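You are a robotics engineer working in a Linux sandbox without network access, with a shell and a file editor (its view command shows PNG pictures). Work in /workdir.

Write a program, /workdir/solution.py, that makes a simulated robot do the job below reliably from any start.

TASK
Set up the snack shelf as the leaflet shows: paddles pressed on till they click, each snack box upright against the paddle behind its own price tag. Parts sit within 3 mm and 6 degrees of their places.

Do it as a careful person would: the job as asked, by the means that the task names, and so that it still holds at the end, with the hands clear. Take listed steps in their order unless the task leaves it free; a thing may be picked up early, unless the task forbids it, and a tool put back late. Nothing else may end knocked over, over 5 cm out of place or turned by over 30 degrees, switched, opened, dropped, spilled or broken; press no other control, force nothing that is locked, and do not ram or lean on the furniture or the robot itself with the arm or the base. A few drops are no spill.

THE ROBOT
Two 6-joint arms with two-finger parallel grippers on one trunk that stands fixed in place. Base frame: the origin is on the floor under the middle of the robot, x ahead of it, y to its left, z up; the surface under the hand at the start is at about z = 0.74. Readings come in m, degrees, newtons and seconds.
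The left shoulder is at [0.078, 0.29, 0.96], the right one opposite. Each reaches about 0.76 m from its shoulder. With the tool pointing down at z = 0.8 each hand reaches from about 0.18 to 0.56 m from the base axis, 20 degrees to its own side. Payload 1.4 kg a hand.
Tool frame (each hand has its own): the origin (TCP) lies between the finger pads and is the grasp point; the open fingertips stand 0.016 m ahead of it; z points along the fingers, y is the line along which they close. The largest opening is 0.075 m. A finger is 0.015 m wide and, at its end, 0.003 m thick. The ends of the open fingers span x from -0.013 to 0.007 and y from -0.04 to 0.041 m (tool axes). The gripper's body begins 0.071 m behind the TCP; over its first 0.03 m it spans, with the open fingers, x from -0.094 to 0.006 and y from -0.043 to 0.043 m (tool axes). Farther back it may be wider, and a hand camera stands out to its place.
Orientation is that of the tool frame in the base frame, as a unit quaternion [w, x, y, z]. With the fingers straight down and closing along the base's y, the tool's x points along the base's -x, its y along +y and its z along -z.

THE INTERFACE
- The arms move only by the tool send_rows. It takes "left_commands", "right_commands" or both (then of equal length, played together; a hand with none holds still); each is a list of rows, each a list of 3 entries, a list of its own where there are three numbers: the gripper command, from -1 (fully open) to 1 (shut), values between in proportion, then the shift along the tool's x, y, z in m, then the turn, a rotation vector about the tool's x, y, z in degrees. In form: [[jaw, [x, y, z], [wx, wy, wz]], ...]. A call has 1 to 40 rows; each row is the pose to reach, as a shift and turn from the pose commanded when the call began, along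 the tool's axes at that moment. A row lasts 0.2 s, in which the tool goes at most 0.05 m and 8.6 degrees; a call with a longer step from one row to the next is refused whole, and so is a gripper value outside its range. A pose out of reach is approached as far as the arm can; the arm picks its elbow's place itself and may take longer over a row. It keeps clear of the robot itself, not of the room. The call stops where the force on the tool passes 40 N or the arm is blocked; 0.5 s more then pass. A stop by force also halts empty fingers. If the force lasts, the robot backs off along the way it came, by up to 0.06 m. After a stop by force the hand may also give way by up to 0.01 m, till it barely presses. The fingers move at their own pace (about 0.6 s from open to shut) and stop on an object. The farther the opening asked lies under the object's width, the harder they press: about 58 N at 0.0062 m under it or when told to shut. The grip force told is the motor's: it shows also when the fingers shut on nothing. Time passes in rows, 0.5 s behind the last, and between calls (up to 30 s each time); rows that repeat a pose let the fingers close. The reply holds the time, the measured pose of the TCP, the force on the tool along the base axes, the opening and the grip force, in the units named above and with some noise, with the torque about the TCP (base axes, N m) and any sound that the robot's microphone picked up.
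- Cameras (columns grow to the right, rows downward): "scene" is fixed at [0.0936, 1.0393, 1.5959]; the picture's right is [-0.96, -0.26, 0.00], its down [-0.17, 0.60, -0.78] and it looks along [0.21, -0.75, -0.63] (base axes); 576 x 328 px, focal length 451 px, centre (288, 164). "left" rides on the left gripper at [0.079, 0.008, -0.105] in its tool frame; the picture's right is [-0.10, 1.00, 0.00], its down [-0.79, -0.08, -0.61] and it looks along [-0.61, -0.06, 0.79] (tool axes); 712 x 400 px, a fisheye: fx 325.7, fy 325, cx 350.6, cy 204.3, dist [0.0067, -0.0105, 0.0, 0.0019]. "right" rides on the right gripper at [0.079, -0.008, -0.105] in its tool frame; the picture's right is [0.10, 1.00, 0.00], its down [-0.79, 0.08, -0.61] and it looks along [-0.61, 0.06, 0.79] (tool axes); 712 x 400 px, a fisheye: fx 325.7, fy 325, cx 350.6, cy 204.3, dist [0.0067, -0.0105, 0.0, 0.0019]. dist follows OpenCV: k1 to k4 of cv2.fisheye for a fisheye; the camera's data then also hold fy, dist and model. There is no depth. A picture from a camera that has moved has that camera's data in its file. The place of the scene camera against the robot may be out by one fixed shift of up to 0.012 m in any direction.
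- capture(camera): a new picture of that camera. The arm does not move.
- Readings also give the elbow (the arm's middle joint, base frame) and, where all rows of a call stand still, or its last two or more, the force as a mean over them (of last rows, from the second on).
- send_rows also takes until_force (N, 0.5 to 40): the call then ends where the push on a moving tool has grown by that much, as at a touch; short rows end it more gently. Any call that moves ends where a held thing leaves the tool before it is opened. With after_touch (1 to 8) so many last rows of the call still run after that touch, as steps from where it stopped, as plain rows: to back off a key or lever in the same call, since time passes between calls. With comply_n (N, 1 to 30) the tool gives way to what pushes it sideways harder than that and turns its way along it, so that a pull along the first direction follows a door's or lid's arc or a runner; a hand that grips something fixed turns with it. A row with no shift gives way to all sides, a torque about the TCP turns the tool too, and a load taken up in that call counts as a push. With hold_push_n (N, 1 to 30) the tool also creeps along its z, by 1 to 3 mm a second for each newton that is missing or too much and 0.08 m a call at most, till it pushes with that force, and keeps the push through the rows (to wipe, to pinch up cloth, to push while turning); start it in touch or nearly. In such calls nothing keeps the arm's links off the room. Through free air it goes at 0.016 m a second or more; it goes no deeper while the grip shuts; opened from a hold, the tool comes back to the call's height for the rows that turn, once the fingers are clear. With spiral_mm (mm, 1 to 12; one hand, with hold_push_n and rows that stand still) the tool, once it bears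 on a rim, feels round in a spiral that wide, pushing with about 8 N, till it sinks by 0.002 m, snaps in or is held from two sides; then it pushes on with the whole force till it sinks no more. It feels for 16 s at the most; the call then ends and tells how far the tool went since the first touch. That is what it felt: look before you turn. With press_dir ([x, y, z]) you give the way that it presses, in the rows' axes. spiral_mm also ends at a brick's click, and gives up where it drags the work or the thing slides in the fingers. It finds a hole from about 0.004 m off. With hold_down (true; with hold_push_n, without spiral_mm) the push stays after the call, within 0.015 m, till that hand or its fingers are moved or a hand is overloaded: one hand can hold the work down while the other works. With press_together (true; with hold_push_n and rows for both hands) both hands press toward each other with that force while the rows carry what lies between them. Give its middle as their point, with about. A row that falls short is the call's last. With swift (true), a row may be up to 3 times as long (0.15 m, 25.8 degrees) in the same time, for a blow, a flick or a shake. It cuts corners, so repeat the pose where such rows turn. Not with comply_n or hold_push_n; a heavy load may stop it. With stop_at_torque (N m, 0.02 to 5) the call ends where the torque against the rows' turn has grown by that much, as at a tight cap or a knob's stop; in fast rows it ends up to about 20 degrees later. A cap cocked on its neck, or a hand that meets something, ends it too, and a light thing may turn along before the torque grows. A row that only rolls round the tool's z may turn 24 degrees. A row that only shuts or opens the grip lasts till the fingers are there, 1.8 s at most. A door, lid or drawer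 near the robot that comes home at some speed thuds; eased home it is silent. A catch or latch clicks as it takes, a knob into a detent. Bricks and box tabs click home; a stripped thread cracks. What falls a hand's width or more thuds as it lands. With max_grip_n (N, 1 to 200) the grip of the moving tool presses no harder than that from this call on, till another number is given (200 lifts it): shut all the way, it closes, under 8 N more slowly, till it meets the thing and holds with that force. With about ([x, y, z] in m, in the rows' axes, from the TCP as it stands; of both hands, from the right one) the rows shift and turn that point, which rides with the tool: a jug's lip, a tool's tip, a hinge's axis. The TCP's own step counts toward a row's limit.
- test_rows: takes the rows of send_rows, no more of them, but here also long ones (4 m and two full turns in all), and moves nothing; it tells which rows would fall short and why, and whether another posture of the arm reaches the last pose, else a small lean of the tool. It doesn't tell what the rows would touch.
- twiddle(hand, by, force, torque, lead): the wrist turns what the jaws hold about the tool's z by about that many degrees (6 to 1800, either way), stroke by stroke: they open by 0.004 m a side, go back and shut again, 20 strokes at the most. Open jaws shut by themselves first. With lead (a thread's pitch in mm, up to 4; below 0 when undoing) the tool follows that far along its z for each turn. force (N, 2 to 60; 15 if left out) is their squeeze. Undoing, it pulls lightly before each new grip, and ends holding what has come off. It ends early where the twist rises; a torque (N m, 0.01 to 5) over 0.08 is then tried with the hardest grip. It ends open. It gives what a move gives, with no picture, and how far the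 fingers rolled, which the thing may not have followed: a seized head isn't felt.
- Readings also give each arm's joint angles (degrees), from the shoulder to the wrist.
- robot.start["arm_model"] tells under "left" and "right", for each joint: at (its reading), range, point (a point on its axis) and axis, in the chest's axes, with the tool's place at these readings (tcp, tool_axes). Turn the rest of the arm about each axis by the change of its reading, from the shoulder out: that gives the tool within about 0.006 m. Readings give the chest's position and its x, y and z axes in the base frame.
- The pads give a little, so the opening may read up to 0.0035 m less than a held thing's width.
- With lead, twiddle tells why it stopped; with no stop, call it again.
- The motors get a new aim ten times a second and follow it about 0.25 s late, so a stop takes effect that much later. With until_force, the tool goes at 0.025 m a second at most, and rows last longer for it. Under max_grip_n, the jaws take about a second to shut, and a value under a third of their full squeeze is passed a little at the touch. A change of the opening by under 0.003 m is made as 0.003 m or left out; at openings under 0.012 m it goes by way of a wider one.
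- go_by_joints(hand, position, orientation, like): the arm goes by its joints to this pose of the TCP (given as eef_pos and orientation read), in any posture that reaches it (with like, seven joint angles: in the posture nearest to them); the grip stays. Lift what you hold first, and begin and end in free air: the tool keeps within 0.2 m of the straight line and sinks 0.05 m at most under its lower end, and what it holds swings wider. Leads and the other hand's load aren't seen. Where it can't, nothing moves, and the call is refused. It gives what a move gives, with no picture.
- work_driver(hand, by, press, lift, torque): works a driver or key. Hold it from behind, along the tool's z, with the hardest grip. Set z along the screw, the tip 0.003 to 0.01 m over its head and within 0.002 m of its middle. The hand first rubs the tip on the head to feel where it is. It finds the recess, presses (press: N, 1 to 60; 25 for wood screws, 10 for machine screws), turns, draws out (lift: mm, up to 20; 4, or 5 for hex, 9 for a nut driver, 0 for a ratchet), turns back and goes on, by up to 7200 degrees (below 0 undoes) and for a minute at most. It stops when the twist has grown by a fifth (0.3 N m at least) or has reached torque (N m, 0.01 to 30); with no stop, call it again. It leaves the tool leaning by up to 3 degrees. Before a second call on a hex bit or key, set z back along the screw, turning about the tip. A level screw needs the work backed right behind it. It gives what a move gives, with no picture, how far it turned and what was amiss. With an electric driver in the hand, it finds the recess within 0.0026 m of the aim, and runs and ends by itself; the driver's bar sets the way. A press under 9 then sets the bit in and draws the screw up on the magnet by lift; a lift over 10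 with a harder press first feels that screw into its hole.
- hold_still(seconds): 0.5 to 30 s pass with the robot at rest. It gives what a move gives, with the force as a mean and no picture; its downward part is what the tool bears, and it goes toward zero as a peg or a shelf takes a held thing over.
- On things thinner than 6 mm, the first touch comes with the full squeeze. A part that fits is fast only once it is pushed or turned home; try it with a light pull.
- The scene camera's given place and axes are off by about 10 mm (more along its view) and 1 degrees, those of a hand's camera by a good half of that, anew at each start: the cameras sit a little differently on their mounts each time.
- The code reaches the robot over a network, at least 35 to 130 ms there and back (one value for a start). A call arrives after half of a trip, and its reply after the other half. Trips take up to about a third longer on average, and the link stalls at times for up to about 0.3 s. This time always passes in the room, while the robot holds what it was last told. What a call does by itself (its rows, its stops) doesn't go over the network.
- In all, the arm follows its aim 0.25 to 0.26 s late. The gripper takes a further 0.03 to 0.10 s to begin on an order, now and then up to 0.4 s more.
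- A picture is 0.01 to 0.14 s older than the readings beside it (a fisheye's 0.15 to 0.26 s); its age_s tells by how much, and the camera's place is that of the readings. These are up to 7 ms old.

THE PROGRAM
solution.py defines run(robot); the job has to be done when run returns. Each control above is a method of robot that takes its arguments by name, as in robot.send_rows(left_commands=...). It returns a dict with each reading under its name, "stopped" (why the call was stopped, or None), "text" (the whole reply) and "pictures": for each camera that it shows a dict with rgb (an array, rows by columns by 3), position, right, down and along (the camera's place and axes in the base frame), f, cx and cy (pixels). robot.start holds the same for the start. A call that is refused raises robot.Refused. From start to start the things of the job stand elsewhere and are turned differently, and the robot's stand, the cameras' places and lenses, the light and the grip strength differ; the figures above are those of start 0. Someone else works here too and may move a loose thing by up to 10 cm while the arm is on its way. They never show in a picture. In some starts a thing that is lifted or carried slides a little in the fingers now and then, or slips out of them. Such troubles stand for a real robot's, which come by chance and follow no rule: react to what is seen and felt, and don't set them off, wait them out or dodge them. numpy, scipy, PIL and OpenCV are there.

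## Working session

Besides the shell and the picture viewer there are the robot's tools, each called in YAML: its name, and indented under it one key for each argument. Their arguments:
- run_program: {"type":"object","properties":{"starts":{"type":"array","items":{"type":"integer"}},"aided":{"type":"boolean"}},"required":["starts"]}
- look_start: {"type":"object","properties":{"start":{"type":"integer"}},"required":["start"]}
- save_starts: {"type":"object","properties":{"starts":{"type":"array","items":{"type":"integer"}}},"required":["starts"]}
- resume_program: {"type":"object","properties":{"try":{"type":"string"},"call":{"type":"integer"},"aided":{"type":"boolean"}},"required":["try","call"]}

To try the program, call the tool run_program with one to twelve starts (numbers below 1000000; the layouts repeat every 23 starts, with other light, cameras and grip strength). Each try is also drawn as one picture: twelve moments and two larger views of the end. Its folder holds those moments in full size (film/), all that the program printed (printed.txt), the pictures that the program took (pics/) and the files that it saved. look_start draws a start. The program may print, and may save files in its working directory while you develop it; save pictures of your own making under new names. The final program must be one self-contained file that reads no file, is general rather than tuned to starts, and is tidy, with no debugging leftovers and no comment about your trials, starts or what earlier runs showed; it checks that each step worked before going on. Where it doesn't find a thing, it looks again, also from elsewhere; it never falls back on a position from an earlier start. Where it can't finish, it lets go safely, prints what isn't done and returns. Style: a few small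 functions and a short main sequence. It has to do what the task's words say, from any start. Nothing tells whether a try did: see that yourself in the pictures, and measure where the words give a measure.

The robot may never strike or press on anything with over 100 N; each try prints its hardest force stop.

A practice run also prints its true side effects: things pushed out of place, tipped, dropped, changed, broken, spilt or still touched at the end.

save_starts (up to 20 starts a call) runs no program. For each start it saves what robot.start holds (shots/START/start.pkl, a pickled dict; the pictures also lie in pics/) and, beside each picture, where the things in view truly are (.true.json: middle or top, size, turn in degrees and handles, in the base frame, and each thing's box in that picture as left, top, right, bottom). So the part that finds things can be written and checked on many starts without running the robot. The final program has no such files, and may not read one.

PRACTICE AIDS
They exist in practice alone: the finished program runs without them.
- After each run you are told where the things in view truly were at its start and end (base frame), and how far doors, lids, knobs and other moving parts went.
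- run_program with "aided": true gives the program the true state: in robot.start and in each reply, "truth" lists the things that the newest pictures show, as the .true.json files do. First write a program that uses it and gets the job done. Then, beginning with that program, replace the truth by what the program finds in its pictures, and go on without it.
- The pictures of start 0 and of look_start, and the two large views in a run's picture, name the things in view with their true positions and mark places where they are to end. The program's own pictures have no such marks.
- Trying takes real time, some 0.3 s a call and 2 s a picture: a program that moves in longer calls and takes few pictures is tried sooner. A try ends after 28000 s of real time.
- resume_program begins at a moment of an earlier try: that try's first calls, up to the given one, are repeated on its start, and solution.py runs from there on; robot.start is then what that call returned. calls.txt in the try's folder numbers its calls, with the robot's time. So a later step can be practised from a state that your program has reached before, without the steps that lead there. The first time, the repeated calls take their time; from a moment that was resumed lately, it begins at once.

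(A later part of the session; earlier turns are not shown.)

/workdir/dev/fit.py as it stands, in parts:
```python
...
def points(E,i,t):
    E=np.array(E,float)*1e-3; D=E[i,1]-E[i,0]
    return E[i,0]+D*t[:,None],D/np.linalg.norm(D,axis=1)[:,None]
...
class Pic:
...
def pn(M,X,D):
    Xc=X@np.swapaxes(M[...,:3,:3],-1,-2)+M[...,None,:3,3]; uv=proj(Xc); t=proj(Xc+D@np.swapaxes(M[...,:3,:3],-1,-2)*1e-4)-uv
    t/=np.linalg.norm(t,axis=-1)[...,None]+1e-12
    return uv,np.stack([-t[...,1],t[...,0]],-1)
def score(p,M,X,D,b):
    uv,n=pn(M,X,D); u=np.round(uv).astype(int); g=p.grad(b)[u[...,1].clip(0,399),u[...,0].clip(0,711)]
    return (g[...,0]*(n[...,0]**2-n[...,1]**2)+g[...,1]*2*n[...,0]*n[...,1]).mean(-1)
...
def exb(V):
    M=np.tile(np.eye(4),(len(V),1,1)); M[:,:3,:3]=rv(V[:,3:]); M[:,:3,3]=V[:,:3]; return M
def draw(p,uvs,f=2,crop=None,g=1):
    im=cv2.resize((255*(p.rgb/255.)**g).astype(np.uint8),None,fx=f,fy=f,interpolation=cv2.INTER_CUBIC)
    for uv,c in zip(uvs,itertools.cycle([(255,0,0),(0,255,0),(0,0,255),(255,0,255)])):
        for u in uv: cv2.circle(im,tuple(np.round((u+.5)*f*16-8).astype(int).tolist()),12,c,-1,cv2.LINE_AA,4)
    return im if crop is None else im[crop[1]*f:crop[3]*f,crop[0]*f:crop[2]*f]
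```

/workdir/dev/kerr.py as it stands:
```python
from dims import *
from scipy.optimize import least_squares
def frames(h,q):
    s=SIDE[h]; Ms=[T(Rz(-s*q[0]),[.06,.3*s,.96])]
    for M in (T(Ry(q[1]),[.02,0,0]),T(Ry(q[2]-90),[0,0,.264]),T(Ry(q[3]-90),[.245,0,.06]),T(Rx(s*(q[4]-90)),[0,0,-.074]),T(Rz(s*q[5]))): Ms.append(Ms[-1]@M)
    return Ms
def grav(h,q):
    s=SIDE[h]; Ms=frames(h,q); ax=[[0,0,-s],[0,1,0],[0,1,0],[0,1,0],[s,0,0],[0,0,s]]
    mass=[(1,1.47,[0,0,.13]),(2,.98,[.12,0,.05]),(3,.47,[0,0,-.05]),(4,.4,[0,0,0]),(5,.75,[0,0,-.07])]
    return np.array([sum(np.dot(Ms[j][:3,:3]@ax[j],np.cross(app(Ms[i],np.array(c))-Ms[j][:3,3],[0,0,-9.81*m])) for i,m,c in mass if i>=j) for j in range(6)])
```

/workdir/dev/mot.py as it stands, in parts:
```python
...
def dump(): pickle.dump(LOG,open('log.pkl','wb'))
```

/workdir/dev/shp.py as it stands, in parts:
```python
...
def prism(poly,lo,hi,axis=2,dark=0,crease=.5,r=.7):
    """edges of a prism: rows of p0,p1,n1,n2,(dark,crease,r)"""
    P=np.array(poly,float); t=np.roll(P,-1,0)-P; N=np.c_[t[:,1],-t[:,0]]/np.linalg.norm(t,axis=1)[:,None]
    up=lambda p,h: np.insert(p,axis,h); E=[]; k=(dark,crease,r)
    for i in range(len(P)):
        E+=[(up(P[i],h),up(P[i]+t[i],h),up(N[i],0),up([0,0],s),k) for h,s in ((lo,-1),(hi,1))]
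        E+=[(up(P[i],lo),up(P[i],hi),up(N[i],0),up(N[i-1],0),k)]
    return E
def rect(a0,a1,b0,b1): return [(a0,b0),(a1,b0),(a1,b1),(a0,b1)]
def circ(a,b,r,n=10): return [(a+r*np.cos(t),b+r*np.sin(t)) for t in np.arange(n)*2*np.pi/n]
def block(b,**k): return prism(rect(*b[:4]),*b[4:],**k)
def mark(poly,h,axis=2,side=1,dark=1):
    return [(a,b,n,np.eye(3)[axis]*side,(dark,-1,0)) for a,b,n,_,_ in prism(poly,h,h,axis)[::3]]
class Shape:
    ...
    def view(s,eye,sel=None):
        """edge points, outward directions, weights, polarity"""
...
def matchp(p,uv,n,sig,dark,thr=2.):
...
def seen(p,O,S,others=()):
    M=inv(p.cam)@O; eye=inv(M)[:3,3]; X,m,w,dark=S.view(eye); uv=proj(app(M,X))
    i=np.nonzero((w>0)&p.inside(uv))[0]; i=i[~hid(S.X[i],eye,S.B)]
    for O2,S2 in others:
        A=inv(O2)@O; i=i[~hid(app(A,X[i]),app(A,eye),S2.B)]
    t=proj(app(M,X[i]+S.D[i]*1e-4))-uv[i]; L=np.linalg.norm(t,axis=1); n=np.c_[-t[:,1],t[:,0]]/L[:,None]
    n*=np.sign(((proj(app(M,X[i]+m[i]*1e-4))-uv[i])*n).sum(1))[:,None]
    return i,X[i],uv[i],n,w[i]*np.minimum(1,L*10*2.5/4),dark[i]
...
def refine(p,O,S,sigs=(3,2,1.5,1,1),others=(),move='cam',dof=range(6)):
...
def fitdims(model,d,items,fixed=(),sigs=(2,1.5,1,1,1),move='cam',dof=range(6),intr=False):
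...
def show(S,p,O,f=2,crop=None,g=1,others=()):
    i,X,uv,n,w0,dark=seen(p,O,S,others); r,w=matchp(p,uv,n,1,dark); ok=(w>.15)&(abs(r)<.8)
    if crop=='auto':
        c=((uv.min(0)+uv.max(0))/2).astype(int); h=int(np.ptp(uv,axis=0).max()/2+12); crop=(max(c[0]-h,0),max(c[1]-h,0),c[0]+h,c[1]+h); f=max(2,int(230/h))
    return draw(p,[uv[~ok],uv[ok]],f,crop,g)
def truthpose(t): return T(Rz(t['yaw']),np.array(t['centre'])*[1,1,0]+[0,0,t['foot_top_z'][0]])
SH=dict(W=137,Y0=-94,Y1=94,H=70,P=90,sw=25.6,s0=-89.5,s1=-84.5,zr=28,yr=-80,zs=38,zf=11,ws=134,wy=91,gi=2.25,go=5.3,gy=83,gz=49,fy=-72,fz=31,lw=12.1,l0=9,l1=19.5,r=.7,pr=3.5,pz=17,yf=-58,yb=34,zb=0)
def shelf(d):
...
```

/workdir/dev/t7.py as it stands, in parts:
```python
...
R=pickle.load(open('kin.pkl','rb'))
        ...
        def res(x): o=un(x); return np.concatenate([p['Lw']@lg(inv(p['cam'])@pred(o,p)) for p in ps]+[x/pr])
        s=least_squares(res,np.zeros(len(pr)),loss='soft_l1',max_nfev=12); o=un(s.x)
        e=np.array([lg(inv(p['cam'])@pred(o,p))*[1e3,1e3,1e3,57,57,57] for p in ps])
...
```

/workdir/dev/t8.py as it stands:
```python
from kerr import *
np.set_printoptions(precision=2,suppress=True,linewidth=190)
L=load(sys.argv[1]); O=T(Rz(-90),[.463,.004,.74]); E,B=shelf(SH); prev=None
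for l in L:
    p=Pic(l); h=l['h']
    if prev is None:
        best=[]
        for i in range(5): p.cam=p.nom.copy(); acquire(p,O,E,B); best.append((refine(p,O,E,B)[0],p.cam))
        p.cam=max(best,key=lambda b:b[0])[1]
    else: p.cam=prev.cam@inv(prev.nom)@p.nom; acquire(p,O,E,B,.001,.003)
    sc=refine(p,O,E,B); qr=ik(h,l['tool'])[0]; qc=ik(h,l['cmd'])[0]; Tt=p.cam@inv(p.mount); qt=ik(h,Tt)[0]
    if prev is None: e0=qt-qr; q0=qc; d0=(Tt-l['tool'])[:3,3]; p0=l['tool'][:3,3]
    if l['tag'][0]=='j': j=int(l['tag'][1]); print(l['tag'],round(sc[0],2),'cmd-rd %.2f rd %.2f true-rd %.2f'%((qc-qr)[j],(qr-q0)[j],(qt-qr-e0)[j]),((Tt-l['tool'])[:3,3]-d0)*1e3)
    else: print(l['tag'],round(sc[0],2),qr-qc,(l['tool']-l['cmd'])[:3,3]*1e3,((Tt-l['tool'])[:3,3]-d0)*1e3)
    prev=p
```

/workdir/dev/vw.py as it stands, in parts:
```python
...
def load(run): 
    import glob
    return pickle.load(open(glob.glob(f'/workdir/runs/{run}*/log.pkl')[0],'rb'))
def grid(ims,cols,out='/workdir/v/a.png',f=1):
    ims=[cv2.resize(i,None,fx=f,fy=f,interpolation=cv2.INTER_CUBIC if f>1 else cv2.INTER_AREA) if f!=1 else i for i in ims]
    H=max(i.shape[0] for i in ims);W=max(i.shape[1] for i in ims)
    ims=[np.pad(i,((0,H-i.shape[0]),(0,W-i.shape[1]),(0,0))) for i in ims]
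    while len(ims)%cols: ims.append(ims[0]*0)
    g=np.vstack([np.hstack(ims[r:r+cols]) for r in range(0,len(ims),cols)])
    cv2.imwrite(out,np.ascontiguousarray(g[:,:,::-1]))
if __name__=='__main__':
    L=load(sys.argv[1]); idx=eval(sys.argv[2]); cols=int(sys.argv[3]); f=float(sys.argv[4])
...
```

View /workdir/v/a.png

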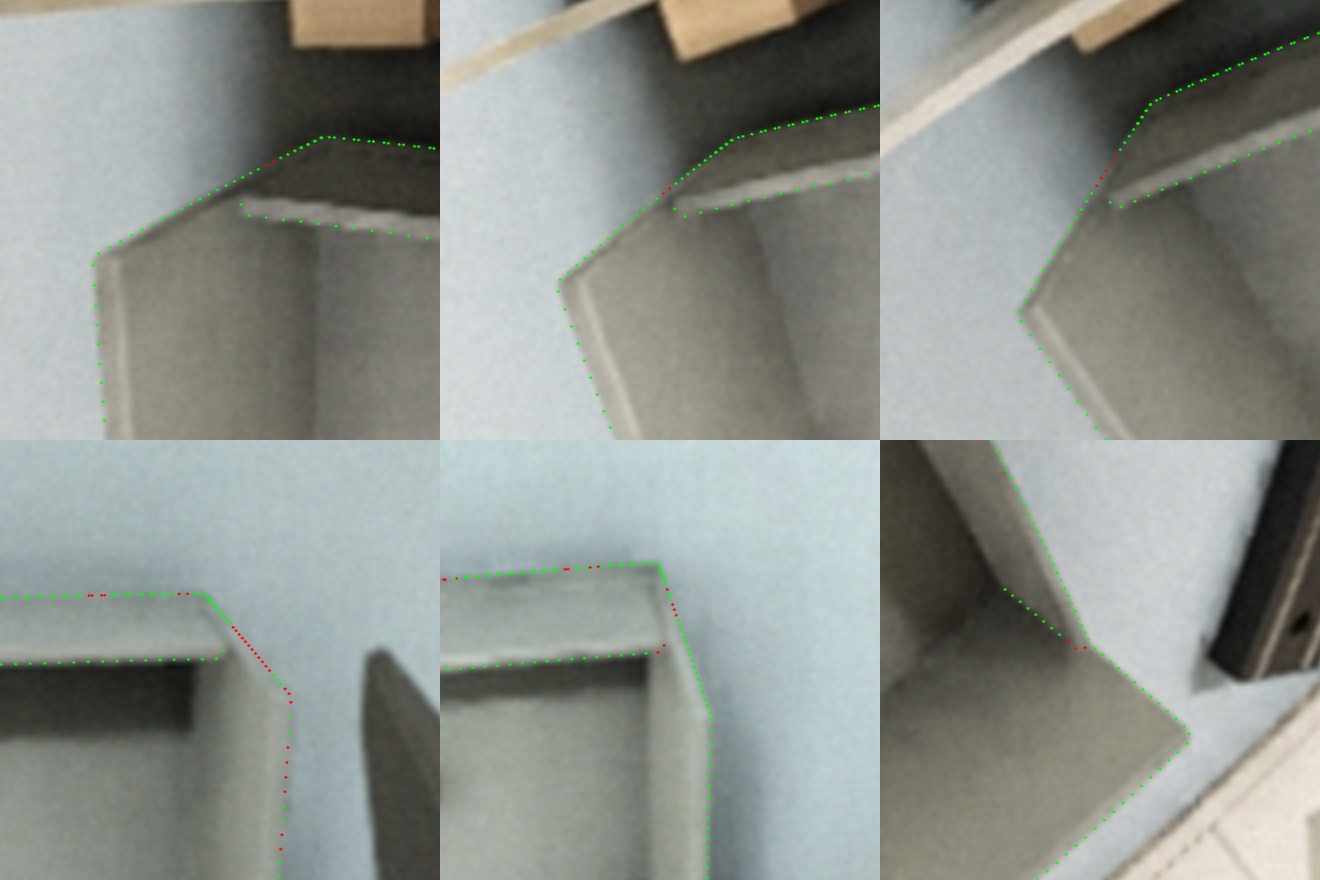

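```bash
cd /workdir/dev; sed -i 's/^SH=.*/SH=dict(W=136.85,Y0=-94,Y1=93.8,H=70,P=90,sw=25.64,s0=-89.53,s1=-84.53,zr=30,yr=-79.8,zs=39.9,zf=12.5,ws=133.8,wy=89.6,gi=2.25,go=5.22,gy=82.7,gz=49,fy=-72.4,fz=33.4,lw=12.1,l0=11.9,l1=26.9,r=.5,pr=4.2,pz=15,yf=-57,yb=35,zb=2.4)/' shp.py
sed -i 's/^from kerr import \*/from shp import *; from vw import */; s/E,B=shelf(SH)/S=Shape(*shelf(SH))/; s/O,E,B/O,S/g; s/,.001,.003)/,.002,.005)/' t8.py; python3 t8.py 007 | cut -c1-100 | head -62 | awk 'NR<=28 || (NR>42)'
cat > t6.py <<'E'
from shp import *; from vw import *
d,out=pickle.load(open('sh.pkl','rb')); Ls={r:load(r) for r in ('006_start0','006_start16')}
S=Shape(*shelf(SH)); R={}
for (run,k),c,O in out:
    p=Pic(Ls[run][k]); p.cam=T(p=[0,0,.002])@c; sc=refine(p,O,S,(1.5,1,1))
    A=inv(O)@p.cam; Ad=np.stack([lg(A@ex(e)@inv(A))/1e-6 for e in np.eye(6)*1e-6],1)
    R.setdefault((run,p.l['h']),[]).append(dict(k=k,cam=p.cam,H=Ad.T@p.H@Ad/.8**2,mount=p.mount,tool=p.l['tool'],cmd=p.l['cmd'],O=O))
pickle.dump(R,open('kin.pkl','wb'))
E
python3 t6.py; sed -i "s/for use in (\['base'\].*/for use in (['base'],['base','gain']):/; s/max_nfev=12/max_nfev=60,x_scale='jac'/" t7.py; python3 t7.py | grep -v "base \["
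```

```text
j0 0.45 cmd-rd 0.20 rd -0.20 true-rd 0.00 [0. 0. 0.]
j0 0.43 cmd-rd -0.24 rd -1.86 true-rd 0.28 [-1.26 -1.9   0.47]
j0 0.47 cmd-rd -0.35 rd -2.45 true-rd 0.36 [-1.52 -2.24  0.79]
j0 0.45 cmd-rd -0.41 rd -3.09 true-rd 0.27 [-1.67 -1.81  0.41]
j0 0.46 cmd-rd -0.30 rd -5.30 true-rd -0.39 [-1.53  1.05 -1.  ]
j0 0.48 cmd-rd 0.04 rd -3.54 true-rd -0.79 [-0.09  4.16 -1.57]
j0 0.47 cmd-rd 0.15 rd -2.95 true-rd -0.83 [ 0.04  4.42 -1.76]
j1 0.51 cmd-rd 1.02 rd 2.98 true-rd -1.21 [0.24 1.08 1.46]
j1 0.48 cmd-rd -1.93 rd 2.93 true-rd -0.99 [0.04 0.44 0.17]
j1 0.51 cmd-rd -2.92 rd 2.92 true-rd -0.92 [-0.06  0.62 -0.63]
j1 0.47 cmd-rd -3.07 rd 2.07 true-rd -0.80 [-0.32 -0.39 -0.47]
j1 0.45 cmd-rd -2.01 rd -1.99 true-rd -0.41 [-1.33 -0.32 -1.04]
j1 0.47 cmd-rd 0.97 rd -1.97 true-rd -0.41 [-0.98 -0.37  0.68]
j1 0.45 cmd-rd 1.59 rd -1.59 true-rd 0.04 [-0.16 -0.34  1.8 ]
j2 0.47 cmd-rd 1.70 rd 2.30 true-rd 2.25 [1.3  2.82 0.58]
j2 0.48 cmd-rd -1.03 rd 2.03 true-rd 4.85 [-1.06  4.73 -2.52]
j2 0.45 cmd-rd -0.00 rd 0.00 true-rd 4.34 [ 0.06  4.31 -1.21]
j2 0.42 cmd-rd -0.27 rd -0.73 true-rd -3.85 [ 1.22 -0.62  1.26]
j2 0.41 cmd-rd 0.91 rd -4.91 true-rd 0.03 [-1.4   0.54 -0.72]
j2 0.42 cmd-rd 0.70 rd -1.70 true-rd -3.76 [ 1.25 -0.42  1.73]
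j2 0.47 cmd-rd 0.07 rd -0.07 true-rd 3.95 [-0.24  4.39 -1.5 ]
j3 0.49 cmd-rd 0.70 rd 3.30 true-rd -2.46 [ 1.32  2.98 -0.43]
j3 0.48 cmd-rd -0.89 rd 1.89 true-rd -2.39 [ 0.06  3.63 -0.77]
j3 0.48 cmd-rd -0.93 rd 0.93 true-rd -2.89 [-1.1   4.47 -1.06]
j3 0.48 cmd-rd -1.09 rd 0.09 true-rd -3.02 [-0.24  4.   -1.44]
j3 0.42 cmd-rd -0.77 rd -3.23 true-rd 0.32 [-0.82  0.18 -0.7 ]
j3 0.45 cmd-rd 0.33 rd -1.33 true-rd -0.53 [-0.77 -0.24 -0.03]
j3 0.47 cmd-rd -0.18 rd 0.18 true-rd 0.19 [-0.18 -0.77  1.27]
plain 0.51 [-0.12  1.9  -0.41  1.29 -1.01 -0.79] [ -7.    2.9 -12.9] [-2.21  0.94  0.87]
dith6 0.46 [-0.08  0.33  1.13 -0.65 -0.06 -0.29] [-2.1  2.2 -7.5] [-0.    2.09 -1.58]
plain 0.44 [ 0.01  1.22  0.32 -1.03  0.84 -0.84] [  2.    2.2 -11.4] [-0.27  3.56 -2.86]
dith10 0.47 [-0.02  0.29  0.42 -0.41 -0.04 -0.13] [-0.5  0.5 -4.2] [-0.45  4.19 -2.33]
plain 0.47 [-0.05  2.06 -1.21 -0.49  0.78  0.71] [  4.5  -0.3 -11.6] [-0.41  3.74 -3.29]
dith6 0.47 [-0.04  1.31 -0.33 -0.07 -0.12 -0.35] [-0.5  0.6 -9.1] [-0.32  3.62 -2.1 ]
plain 0.47 [-0.05 -0.34 -0.68  0.91  0.65  0.82] [0.9 1.5 5.7] [-0.93  4.69 -1.41]
dith10 0.48 [-0.12  0.2   0.73 -0.33 -0.21 -0.21] [-1.6  1.7 -4.7] [-0.54  2.86 -1.88]
plain 0.48 [ 0.04 -0.54 -0.02  0.22 -0.78 -0.84] [-1.3 -1.6  4.6] [-1.81 -1.08  0.87]
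dith6 0.43 [ 0.04  0.05  0.63 -0.37 -0.04 -0.18] [-1.3  0.5 -3.1] [ 0.35  1.77 -1.1 ]
plain 0.48 [-0.22 -0.81  1.93 -1.01 -1.17 -0.84] [-3.1  0.9 -1.7] [ 0.57  2.61 -1.43]
dith10 0.47 [-0.01  0.13  1.6  -1.17 -0.06 -0.34] [-2.   1.5 -8. ] [-0.34  3.09 -2.05]
plain 0.46 [ 0.04 -1.06  0.66 -0.49 -1.03  0.54] [-1.1 -3.7  5.8] [-0.12 -1.98  0.88]
dith6 0.47 [-0.13  0.58 -0.11  0.08 -0.33 -0.44] [-0.6  0.9 -4.1] [-1.05 -0.57  0.08]
plain 0.43 [-0.34 -1.02 -1.07 -0.71 -0.93  0.68] [ 7.8 -5.5 13. ] [-0.04 -0.15  0.68]
dith10 0.45 [ 0.07  0.83 -0.41  0.05  0.02 -0.03] [-0.2 -0.5 -4.9] [-0.16  3.71 -2.11]
ystep 0.46 [ 0.07  0.83 -0.41  0.05  0.02 -0.03] [-0.2 -0.5 -4.9] [-0.31  4.03 -2.27]
ystep 0.47 [-0.03  0.69 -0.14 -0.08  0.01 -0.14] [-0.03  0.48 -4.9 ] [-0.22  3.88 -2.16]
ystep 0.46 [-0.07  0.54  0.13 -0.21 -0.   -0.29] [-0.15  1.07 -4.9 ] [ 0.12  4.28 -2.13]
ystep 0.44 [-0.15  0.39  0.31 -0.25 -0.02 -0.37] [-0.08  1.85 -4.5 ] [ 0.14  1.25 -0.15]
006_start0 left 16
   ['base'] 26 [0.91 0.99 0.39 0.21 0.14 0.05]
   ['base', 'gain'] 24 [0.8  1.14 0.41 0.2  0.16 0.07] 
       off [-0.58  1.81  1.41  3.03 -2.7   1.92] 
       mount [-0.97  1.37 -5.08 -4.95 -0.29 -0.16] 
       grav [ 0.   -0.04 -0.06  1.4   0.13 -0.  ] 
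       dir [-0.42 -0.07 -0.02 -0.1  -0.1  -0.07] 
       gain [-0.05  0.19 -0.3   0.57 -0.55  0.07]
006_start0 right 24
   ['base'] 35 [0.58 0.97 0.5  0.09 0.13 0.08]
   ['base', 'gain'] 31 [0.62 0.85 0.52 0.09 0.14 0.08] 
       off [-1.01 -0.04  1.62  3.53 -1.2  -1.35] 
       mount [ 5.24 -1.91 15.11 -1.3   1.67 -0.02] 
       grav [ 0.    0.06 -0.21  1.05  0.24  0.  ] 
       dir [-0.41 -0.09 -0.04 -0.09 -0.17 -0.07] 
       gain [-0.33 -0.49 -0.27  0.29  0.01 -0.03]
006_start16 left 16
   ['base'] 176 [1.39 1.12 0.77 0.34 0.23 0.14]
   ['base', 'gain'] 172 [2.06 1.12 0.96 0.33 0.34 0.16] 
       off [ 0.09  2.78  3.82 -1.73 -0.44 -1.94] 
       mount [-4.74 -2.53 -0.99  2.23  0.78  1.89] 
       grav [ 0.   -0.06 -0.65  1.77  0.36  0.  ] 
       dir [-0.6  -0.07 -0.12 -0.15 -0.03 -0.06] 
       gain [ 0.09  1.69  1.65  1.77 -1.21  0.18]
006_start16 right 23
   ['base'] 102 [1.2  1.65 0.74 0.19 0.22 0.09]
   ['base', 'gain'] 96 [1.   1.46 1.09 0.17 0.17 0.08] 
       off [ 0.01  5.89 -0.44  4.42 -0.12 -2.77] 
       mount [ 4.01 -1.8  -7.25 -2.4   2.39  0.33] 
       grav [ 0.   -0.38 -0.09  1.72  0.01 -0.  ] 
       dir [-0.48 -0.13 -0.23 -0.17 -0.08 -0.06] 
       gain [-0.53  3.99  0.6   0.81 -0.37 -0.04]
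```

```bash
cd /workdir
cd dev; cat > fing.py <<'E'
from shp import *; from vw import *
from scipy.optimize import least_squares
np.set_printoptions(precision=1,suppress=True,linewidth=190)
# knots (x,y,z) mm
OUT=np.array([(6.5,2.5,15.5),(6.5,4,8),(6.5,5.5,0),(6.5,8,-10),(6.5,12,-22),(6.5,17,-35),(6.5,20.5,-46)])
INN=np.array([(0,0,16),(-12,0,1),(-25,0,-15),(-40,0,-34)],float)
def fpts(OUT,INN,gap):
    E=[]
    for s in (-1,1):
        for Pl in (OUT,INN):
            Q=(Pl+[0,gap*500,0])*[1,s,1]; E+=list(zip(Q[:-1],Q[1:]))
        E+=[((OUT[0]+[0,gap*500,0])*[1,s,1],(INN[0]+[0,gap*500,0])*[1,s,1])]
    n=len(E); i=np.repeat(np.arange(n),8); return points(E,i,np.tile((np.arange(8)+.5)/8,n))
def meanpic(ls):
    l=dict(ls[0]); l['pic']=dict(l['pic'],rgb=np.mean([x['pic']['rgb'] for x in ls],0)); p=Pic(l); p.free[:]=True; p.free[:2]=p.free[-2:]=False; return p
if __name__=='__main__':
  cams=[]
  for run in ('006_start0','006_start16'):
    L=load(run)
    for h in SIDE:
        ls=[l for l in L if l['h']==h]
        cams.append([meanpic([l for l in ls if l['gap']>.074])]+[meanpic([l]) for l in ls if .03<l['gap']<.07])
  rng=np.random.default_rng(0); ms=[]
  for ps in cams:
    p=ps[0]; X,D=fpts(OUT,INN,p.l['gap']); mu=np.zeros(3)
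    for b,sd in ((8,.012),(8,.008),(5,.005),(3,.003),(2,.002),(1,.001)):
        V=mu+rng.normal(size=(1500,3))*sd; sc=score(p,inv(p.mount@exb(np.c_[V,V*0])),X,D,b); mu=V[np.argsort(-sc)[:8]].mean(0)
    ms.append(np.r_[mu*1e3,0,0,0]); print(mu*1e3,sc.max())
  x=np.r_[OUT.ravel(),INN.ravel(),np.ravel(ms)]; x0=x.copy(); a,b=OUT.size,OUT.size+INN.size
  def pr(x,c,p):
    X,D=fpts(x[:a].reshape(-1,3),x[a:b].reshape(-1,3),p.l['gap']); return pn(inv(p.mount@ex(x[b+6*c:b+6*c+6]*1e-3)),X,D)
  for sig in (4,3,2,1.5,1,1):
    obs=[]
    for c,ps in enumerate(cams):
        for p in ps: uv,n=pr(x,c,p); r,w=matchp(p,uv,n,sig,np.zeros(len(uv))); obs.append((c,p,uv+n*r[:,None],n,np.sqrt(w)))
    def res(x): return np.concatenate([((pr(x,c,p)[0]-t)*n).sum(1)*w for c,p,t,n,w in obs]+[(x-x0)[:b]*np.r_[np.tile([.3,.02,5],len(OUT)),np.tile([.02,.3,5],len(INN))],(x[b:].reshape(-1,6)*[.03,.03,.02,.05,.05,.05]).ravel(),[(x[0]-6.5)*10]])
    s=least_squares(res,x,loss='cauchy',f_scale=.5*sig,max_nfev=15); x=s.x
  print(x[:b].reshape(-1,3).round(1).tolist(),x[b:].reshape(-1,6),np.median(abs(s.fun))*100)
  grid([draw(type('P',(),dict(rgb=cams[c][k].rgb)),[pr(x,c,cams[c][k])[0]],3,(150,140,560,340)) for c,k in ((0,0),(3,2))],1)
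E
python3 fing.py
```

```text
[-1.5  2.6 -7.6] 0.7551666052282959
[ 6.6 -1.5 13.8] 0.7284563042078832
[-5.7 -2.7 -4.6] 0.7215913381819347
[ 6.1 -1.5 -8.1] 0.7070110413630935
[[6.5, 1.1, 15.5], [5.5, 3.8, 8.0], [5.4, 5.2, -0.0], [5.5, 7.6, -13.9], [5.5, 11.0, -22.0], [5.3, 16.6, -35.0], [5.2, 21.3, -46.0], [-4.1, 0.0, 13.3], [-17.8, 0.3, 1.0], [-31.0, 1.1, -15.0], [-48.3, 2.3, -34.0]] [[-1.7  3.7 -7.  -4.9  1.8 -4. ]
 [ 5.3 -0.  14.3  0.1  7.9 -4.7]
 [-4.6  0.3 -3.9  7.5 -5.2  1.8]
 [ 5.1 -0.3 -8.  -5.5  5.8  2.8]] 16.641318887963124
```

View /workdir/v/a.png

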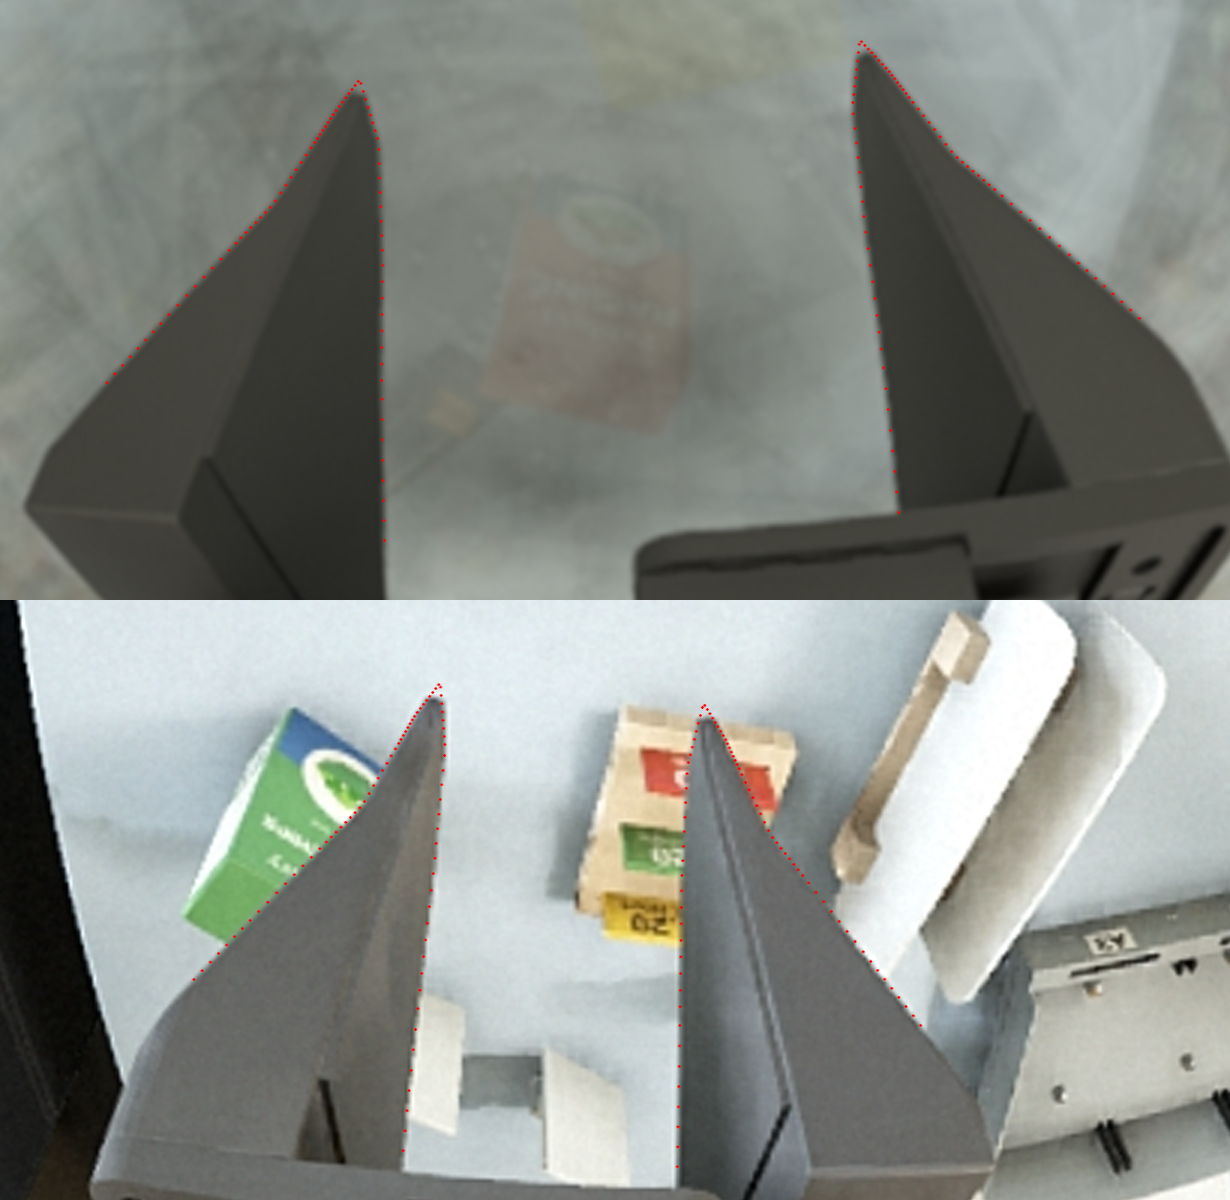

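```bash
cd /workdir/dev; cat >> shp.py <<'E'
def G(d): return type('D',(),d)
TR=dict(w=21,y0=-80,y1=80,h=12,tw=10,t0=62,t1=70,H=30,r=.6,hr=4.6,hf=-62,hb=30,l0=11,l1=13,ly0=-78,ly1=50,rt=1)
def track(d):
    g=G(d); B=[(-g.w,g.w,g.y0,g.y1,0,g.h),(-g.tw,g.tw,g.t0,g.t1,g.h-1,g.H)]
    E=block(B[0],r=g.r,dark=1,crease=0)+block((*B[1][:4],g.h,g.H),r=g.rt,crease=0)
    for y in (g.hf,g.hb): E+=mark(circ(0,y,g.hr,10),g.h)
    E+=mark(rect(g.l0,g.l1,g.ly0,g.ly1),g.h,dark=-1)+mark(rect(-g.l1,-g.l0,g.ly0,g.ly1),g.h,dark=-1)
    return B,E
PA=dict(w=27,y0=-13,y1=-9,H=75,sw=15,y2=13,sh=24,r=.7,z0=0,zs=0)
def paddle(d):
    g=G(d); B=[(-g.w,g.w,g.y0,g.y1,g.z0,g.H),(-g.sw,g.sw,g.y1-1,g.y2,g.zs,g.sh)]
    return B,block(B[0],r=g.r,crease=0)+block(B[1],r=g.r,crease=.5)
DV=dict(t=1.5,l=84,H=62,rf=14,rb=14,r=.5,z0=0)
def divider(d):
    g=G(d); a=np.radians([0,30,60,90])
    P=[(-g.l,g.z0),(g.l,g.z0)]+[(g.l-g.rb+g.rb*np.cos(t),g.H-g.rb+g.rb*np.sin(t)) for t in a]+[(-g.l+g.rf-g.rf*np.sin(t),g.H-g.rf+g.rf*np.cos(t)) for t in a]
    return [(-g.t,g.t,-g.l,g.l,0,g.H-4),(-g.t,g.t,-g.l+8,g.l-8,0,g.H)],prism(P,-g.t,g.t,0,crease=0,r=g.r)
def plain(d):
    g=G(d); b=(-g.w,g.w,-g.d,g.d,0,g.H); return [b],block(b,r=g.r,crease=g.c)
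TG=dict(w=25,d=2,H=34,r=.5,c=0); BX=dict(w=33,d=18,H=95,r=.7,c=.5); KB=dict(w=34,d=48,H=14,r=1,c=.5)
E
cat > t12.py <<'E'
from shp import *; from vw import *
np.set_printoptions(precision=2,suppress=True,linewidth=190)
d,out=pickle.load(open('sh.pkl','rb')); Ls={r:load(r) for r in ('006_start0','006_start16')}
pics=[]
for (run,k),c,O in out: p=Pic(Ls[run][k]); p.cam=T(p=[0,0,.002])@c; p.run=run; pics.append(p)
TT={r:list({(t['name'],tuple(t['centre'])):t for l in L for t in l['truth']}.values()) for r,L in Ls.items()}
L5=load('005'); extra=[Pic(l) for l in L5[5:]]
R=pickle.load(open('kin.pkl','rb'))
for p in extra:
    h=p.l['h']; q=ik(h,p.l['tool'])[0]; near=min(R['006_start0',h],key=lambda r:np.abs(ik(h,r['tool'])[0]-q).sum())
    mt=p.mount@T(p=[-.0017,.002,-.007] if h=='left' else [.0053,-.002,.0143]); dq=ik(h,near['cam']@inv(mt))[0]-ik(h,near['tool'])[0]
    p.cam=fk(h,q+np.array([-1.3,1.5,1,4.5,-2.4,1.5] if h=='left' else [-1.1,0,1,4.5,-1.2,-1.4]))@mt; p.run='006_start0'; p.x=1
def oacq(p,O,S,sp,sr,rng=np.random.default_rng(0)):
    for b,k in ((5,1),(3,.5),(2,.25),(1,.1)):
        i,X,uv,n,w,_=seen(p,O,S); mu=np.zeros(6); Cv=np.diag(np.r_[[sp]*3,[sr]*3]**2*k*k)
        if len(i)<10: return O
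        for it in range(3):
            V=rng.multivariate_normal(mu,Cv,200); sc=score(p,inv(p.cam)@O@exb(V),X,S.D[i],b); e=V[np.argsort(-sc)[:25]]; mu=e.mean(0); Cv=np.cov(e.T)*1.3
        O=O@ex(mu)
    return O
def tp(t):
    if t['tilt']==90: return T(Rz(t['yaw']),t['centre'])@T(Rx(90))@T(p=[0,0,-.0375])
    return truthpose(t)
ims=[]
for name,model,d,fixed,md in (('pusher track',track,TR,('y0','y1','H'),.26),('pusher paddle',paddle,PA,('H','y0','z0'),.24),('lane divider',divider,DV,('H','z0'),.22)):
    S=Shape(*model(d)); items=[]
    for p in pics+extra:
        for t in TT[p.run]:
            if t['name']!=name: continue
            O=tp(t); i=seen(p,O,S)[0]; full=(S.view((inv(O)@p.cam)[:3,3])[2]>0).sum()
            if len(i)<.6*full or np.linalg.norm((O-p.cam)[:3,3])>md: continue
            x=hasattr(p,'x'); O=oacq(p,O,S,.006 if x else .001,.03 if x else .005); sc,n,O=refine(p,O,S,move='obj',sigs=(2,1.5,1)); items.append([p,O,(),sc])
    items.sort(key=lambda i:-i[3]); items=items[:max(6,len(items)*2//3)]; print(name,np.array([i[3] for i in items]))
    d=fitdims(model,dict(d),items,fixed,(3,2.5,2,2,1.5,1.5,1,1),'obj'); S=Shape(*model(d))
    items.sort(key=lambda i:np.linalg.norm((i[1]-i[0].cam)[:3,3]))
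    ims+=[cv2.resize(show(S,i[0],i[1],crop='auto'),(440,440)) for i in items[:4]]
grid(ims,4)
E
python3 t12.py
```

```text
pusher track [0.47 0.45 0.44 0.43 0.41 0.4 ]
{'w': 20.83, 'y0': -80, 'y1': 80, 'h': 13.53, 'tw': 10.26, 't0': 59.54, 't1': 69.02, 'H': 30, 'r': 0.79, 'hr': 4.88, 'hf': -62.23, 'hb': 30.4, 'l0': 10.75, 'l1': 13.27, 'ly0': -77.9, 'ly1': 50.63, 'rt': -0.81} mad 0.13 inl 908.0
pusher paddle [0.53 0.51 0.49 0.38 0.29 0.22]
{'w': 27.26, 'y0': -13, 'y1': -8.52, 'H': 75, 'sw': 16.49, 'y2': 13.56, 'sh': 24.33, 'r': 2.05, 'z0': 0, 'zs': -0.17} mad 0.144 inl 228.0
lane divider [0.76 0.69 0.39]
{'t': 1.64, 'l': 83.63, 'H': 62, 'rf': 13.85, 'rb': 14.0, 'r': -0.09, 'z0': 0} mad 0.118 inl 200.0
```

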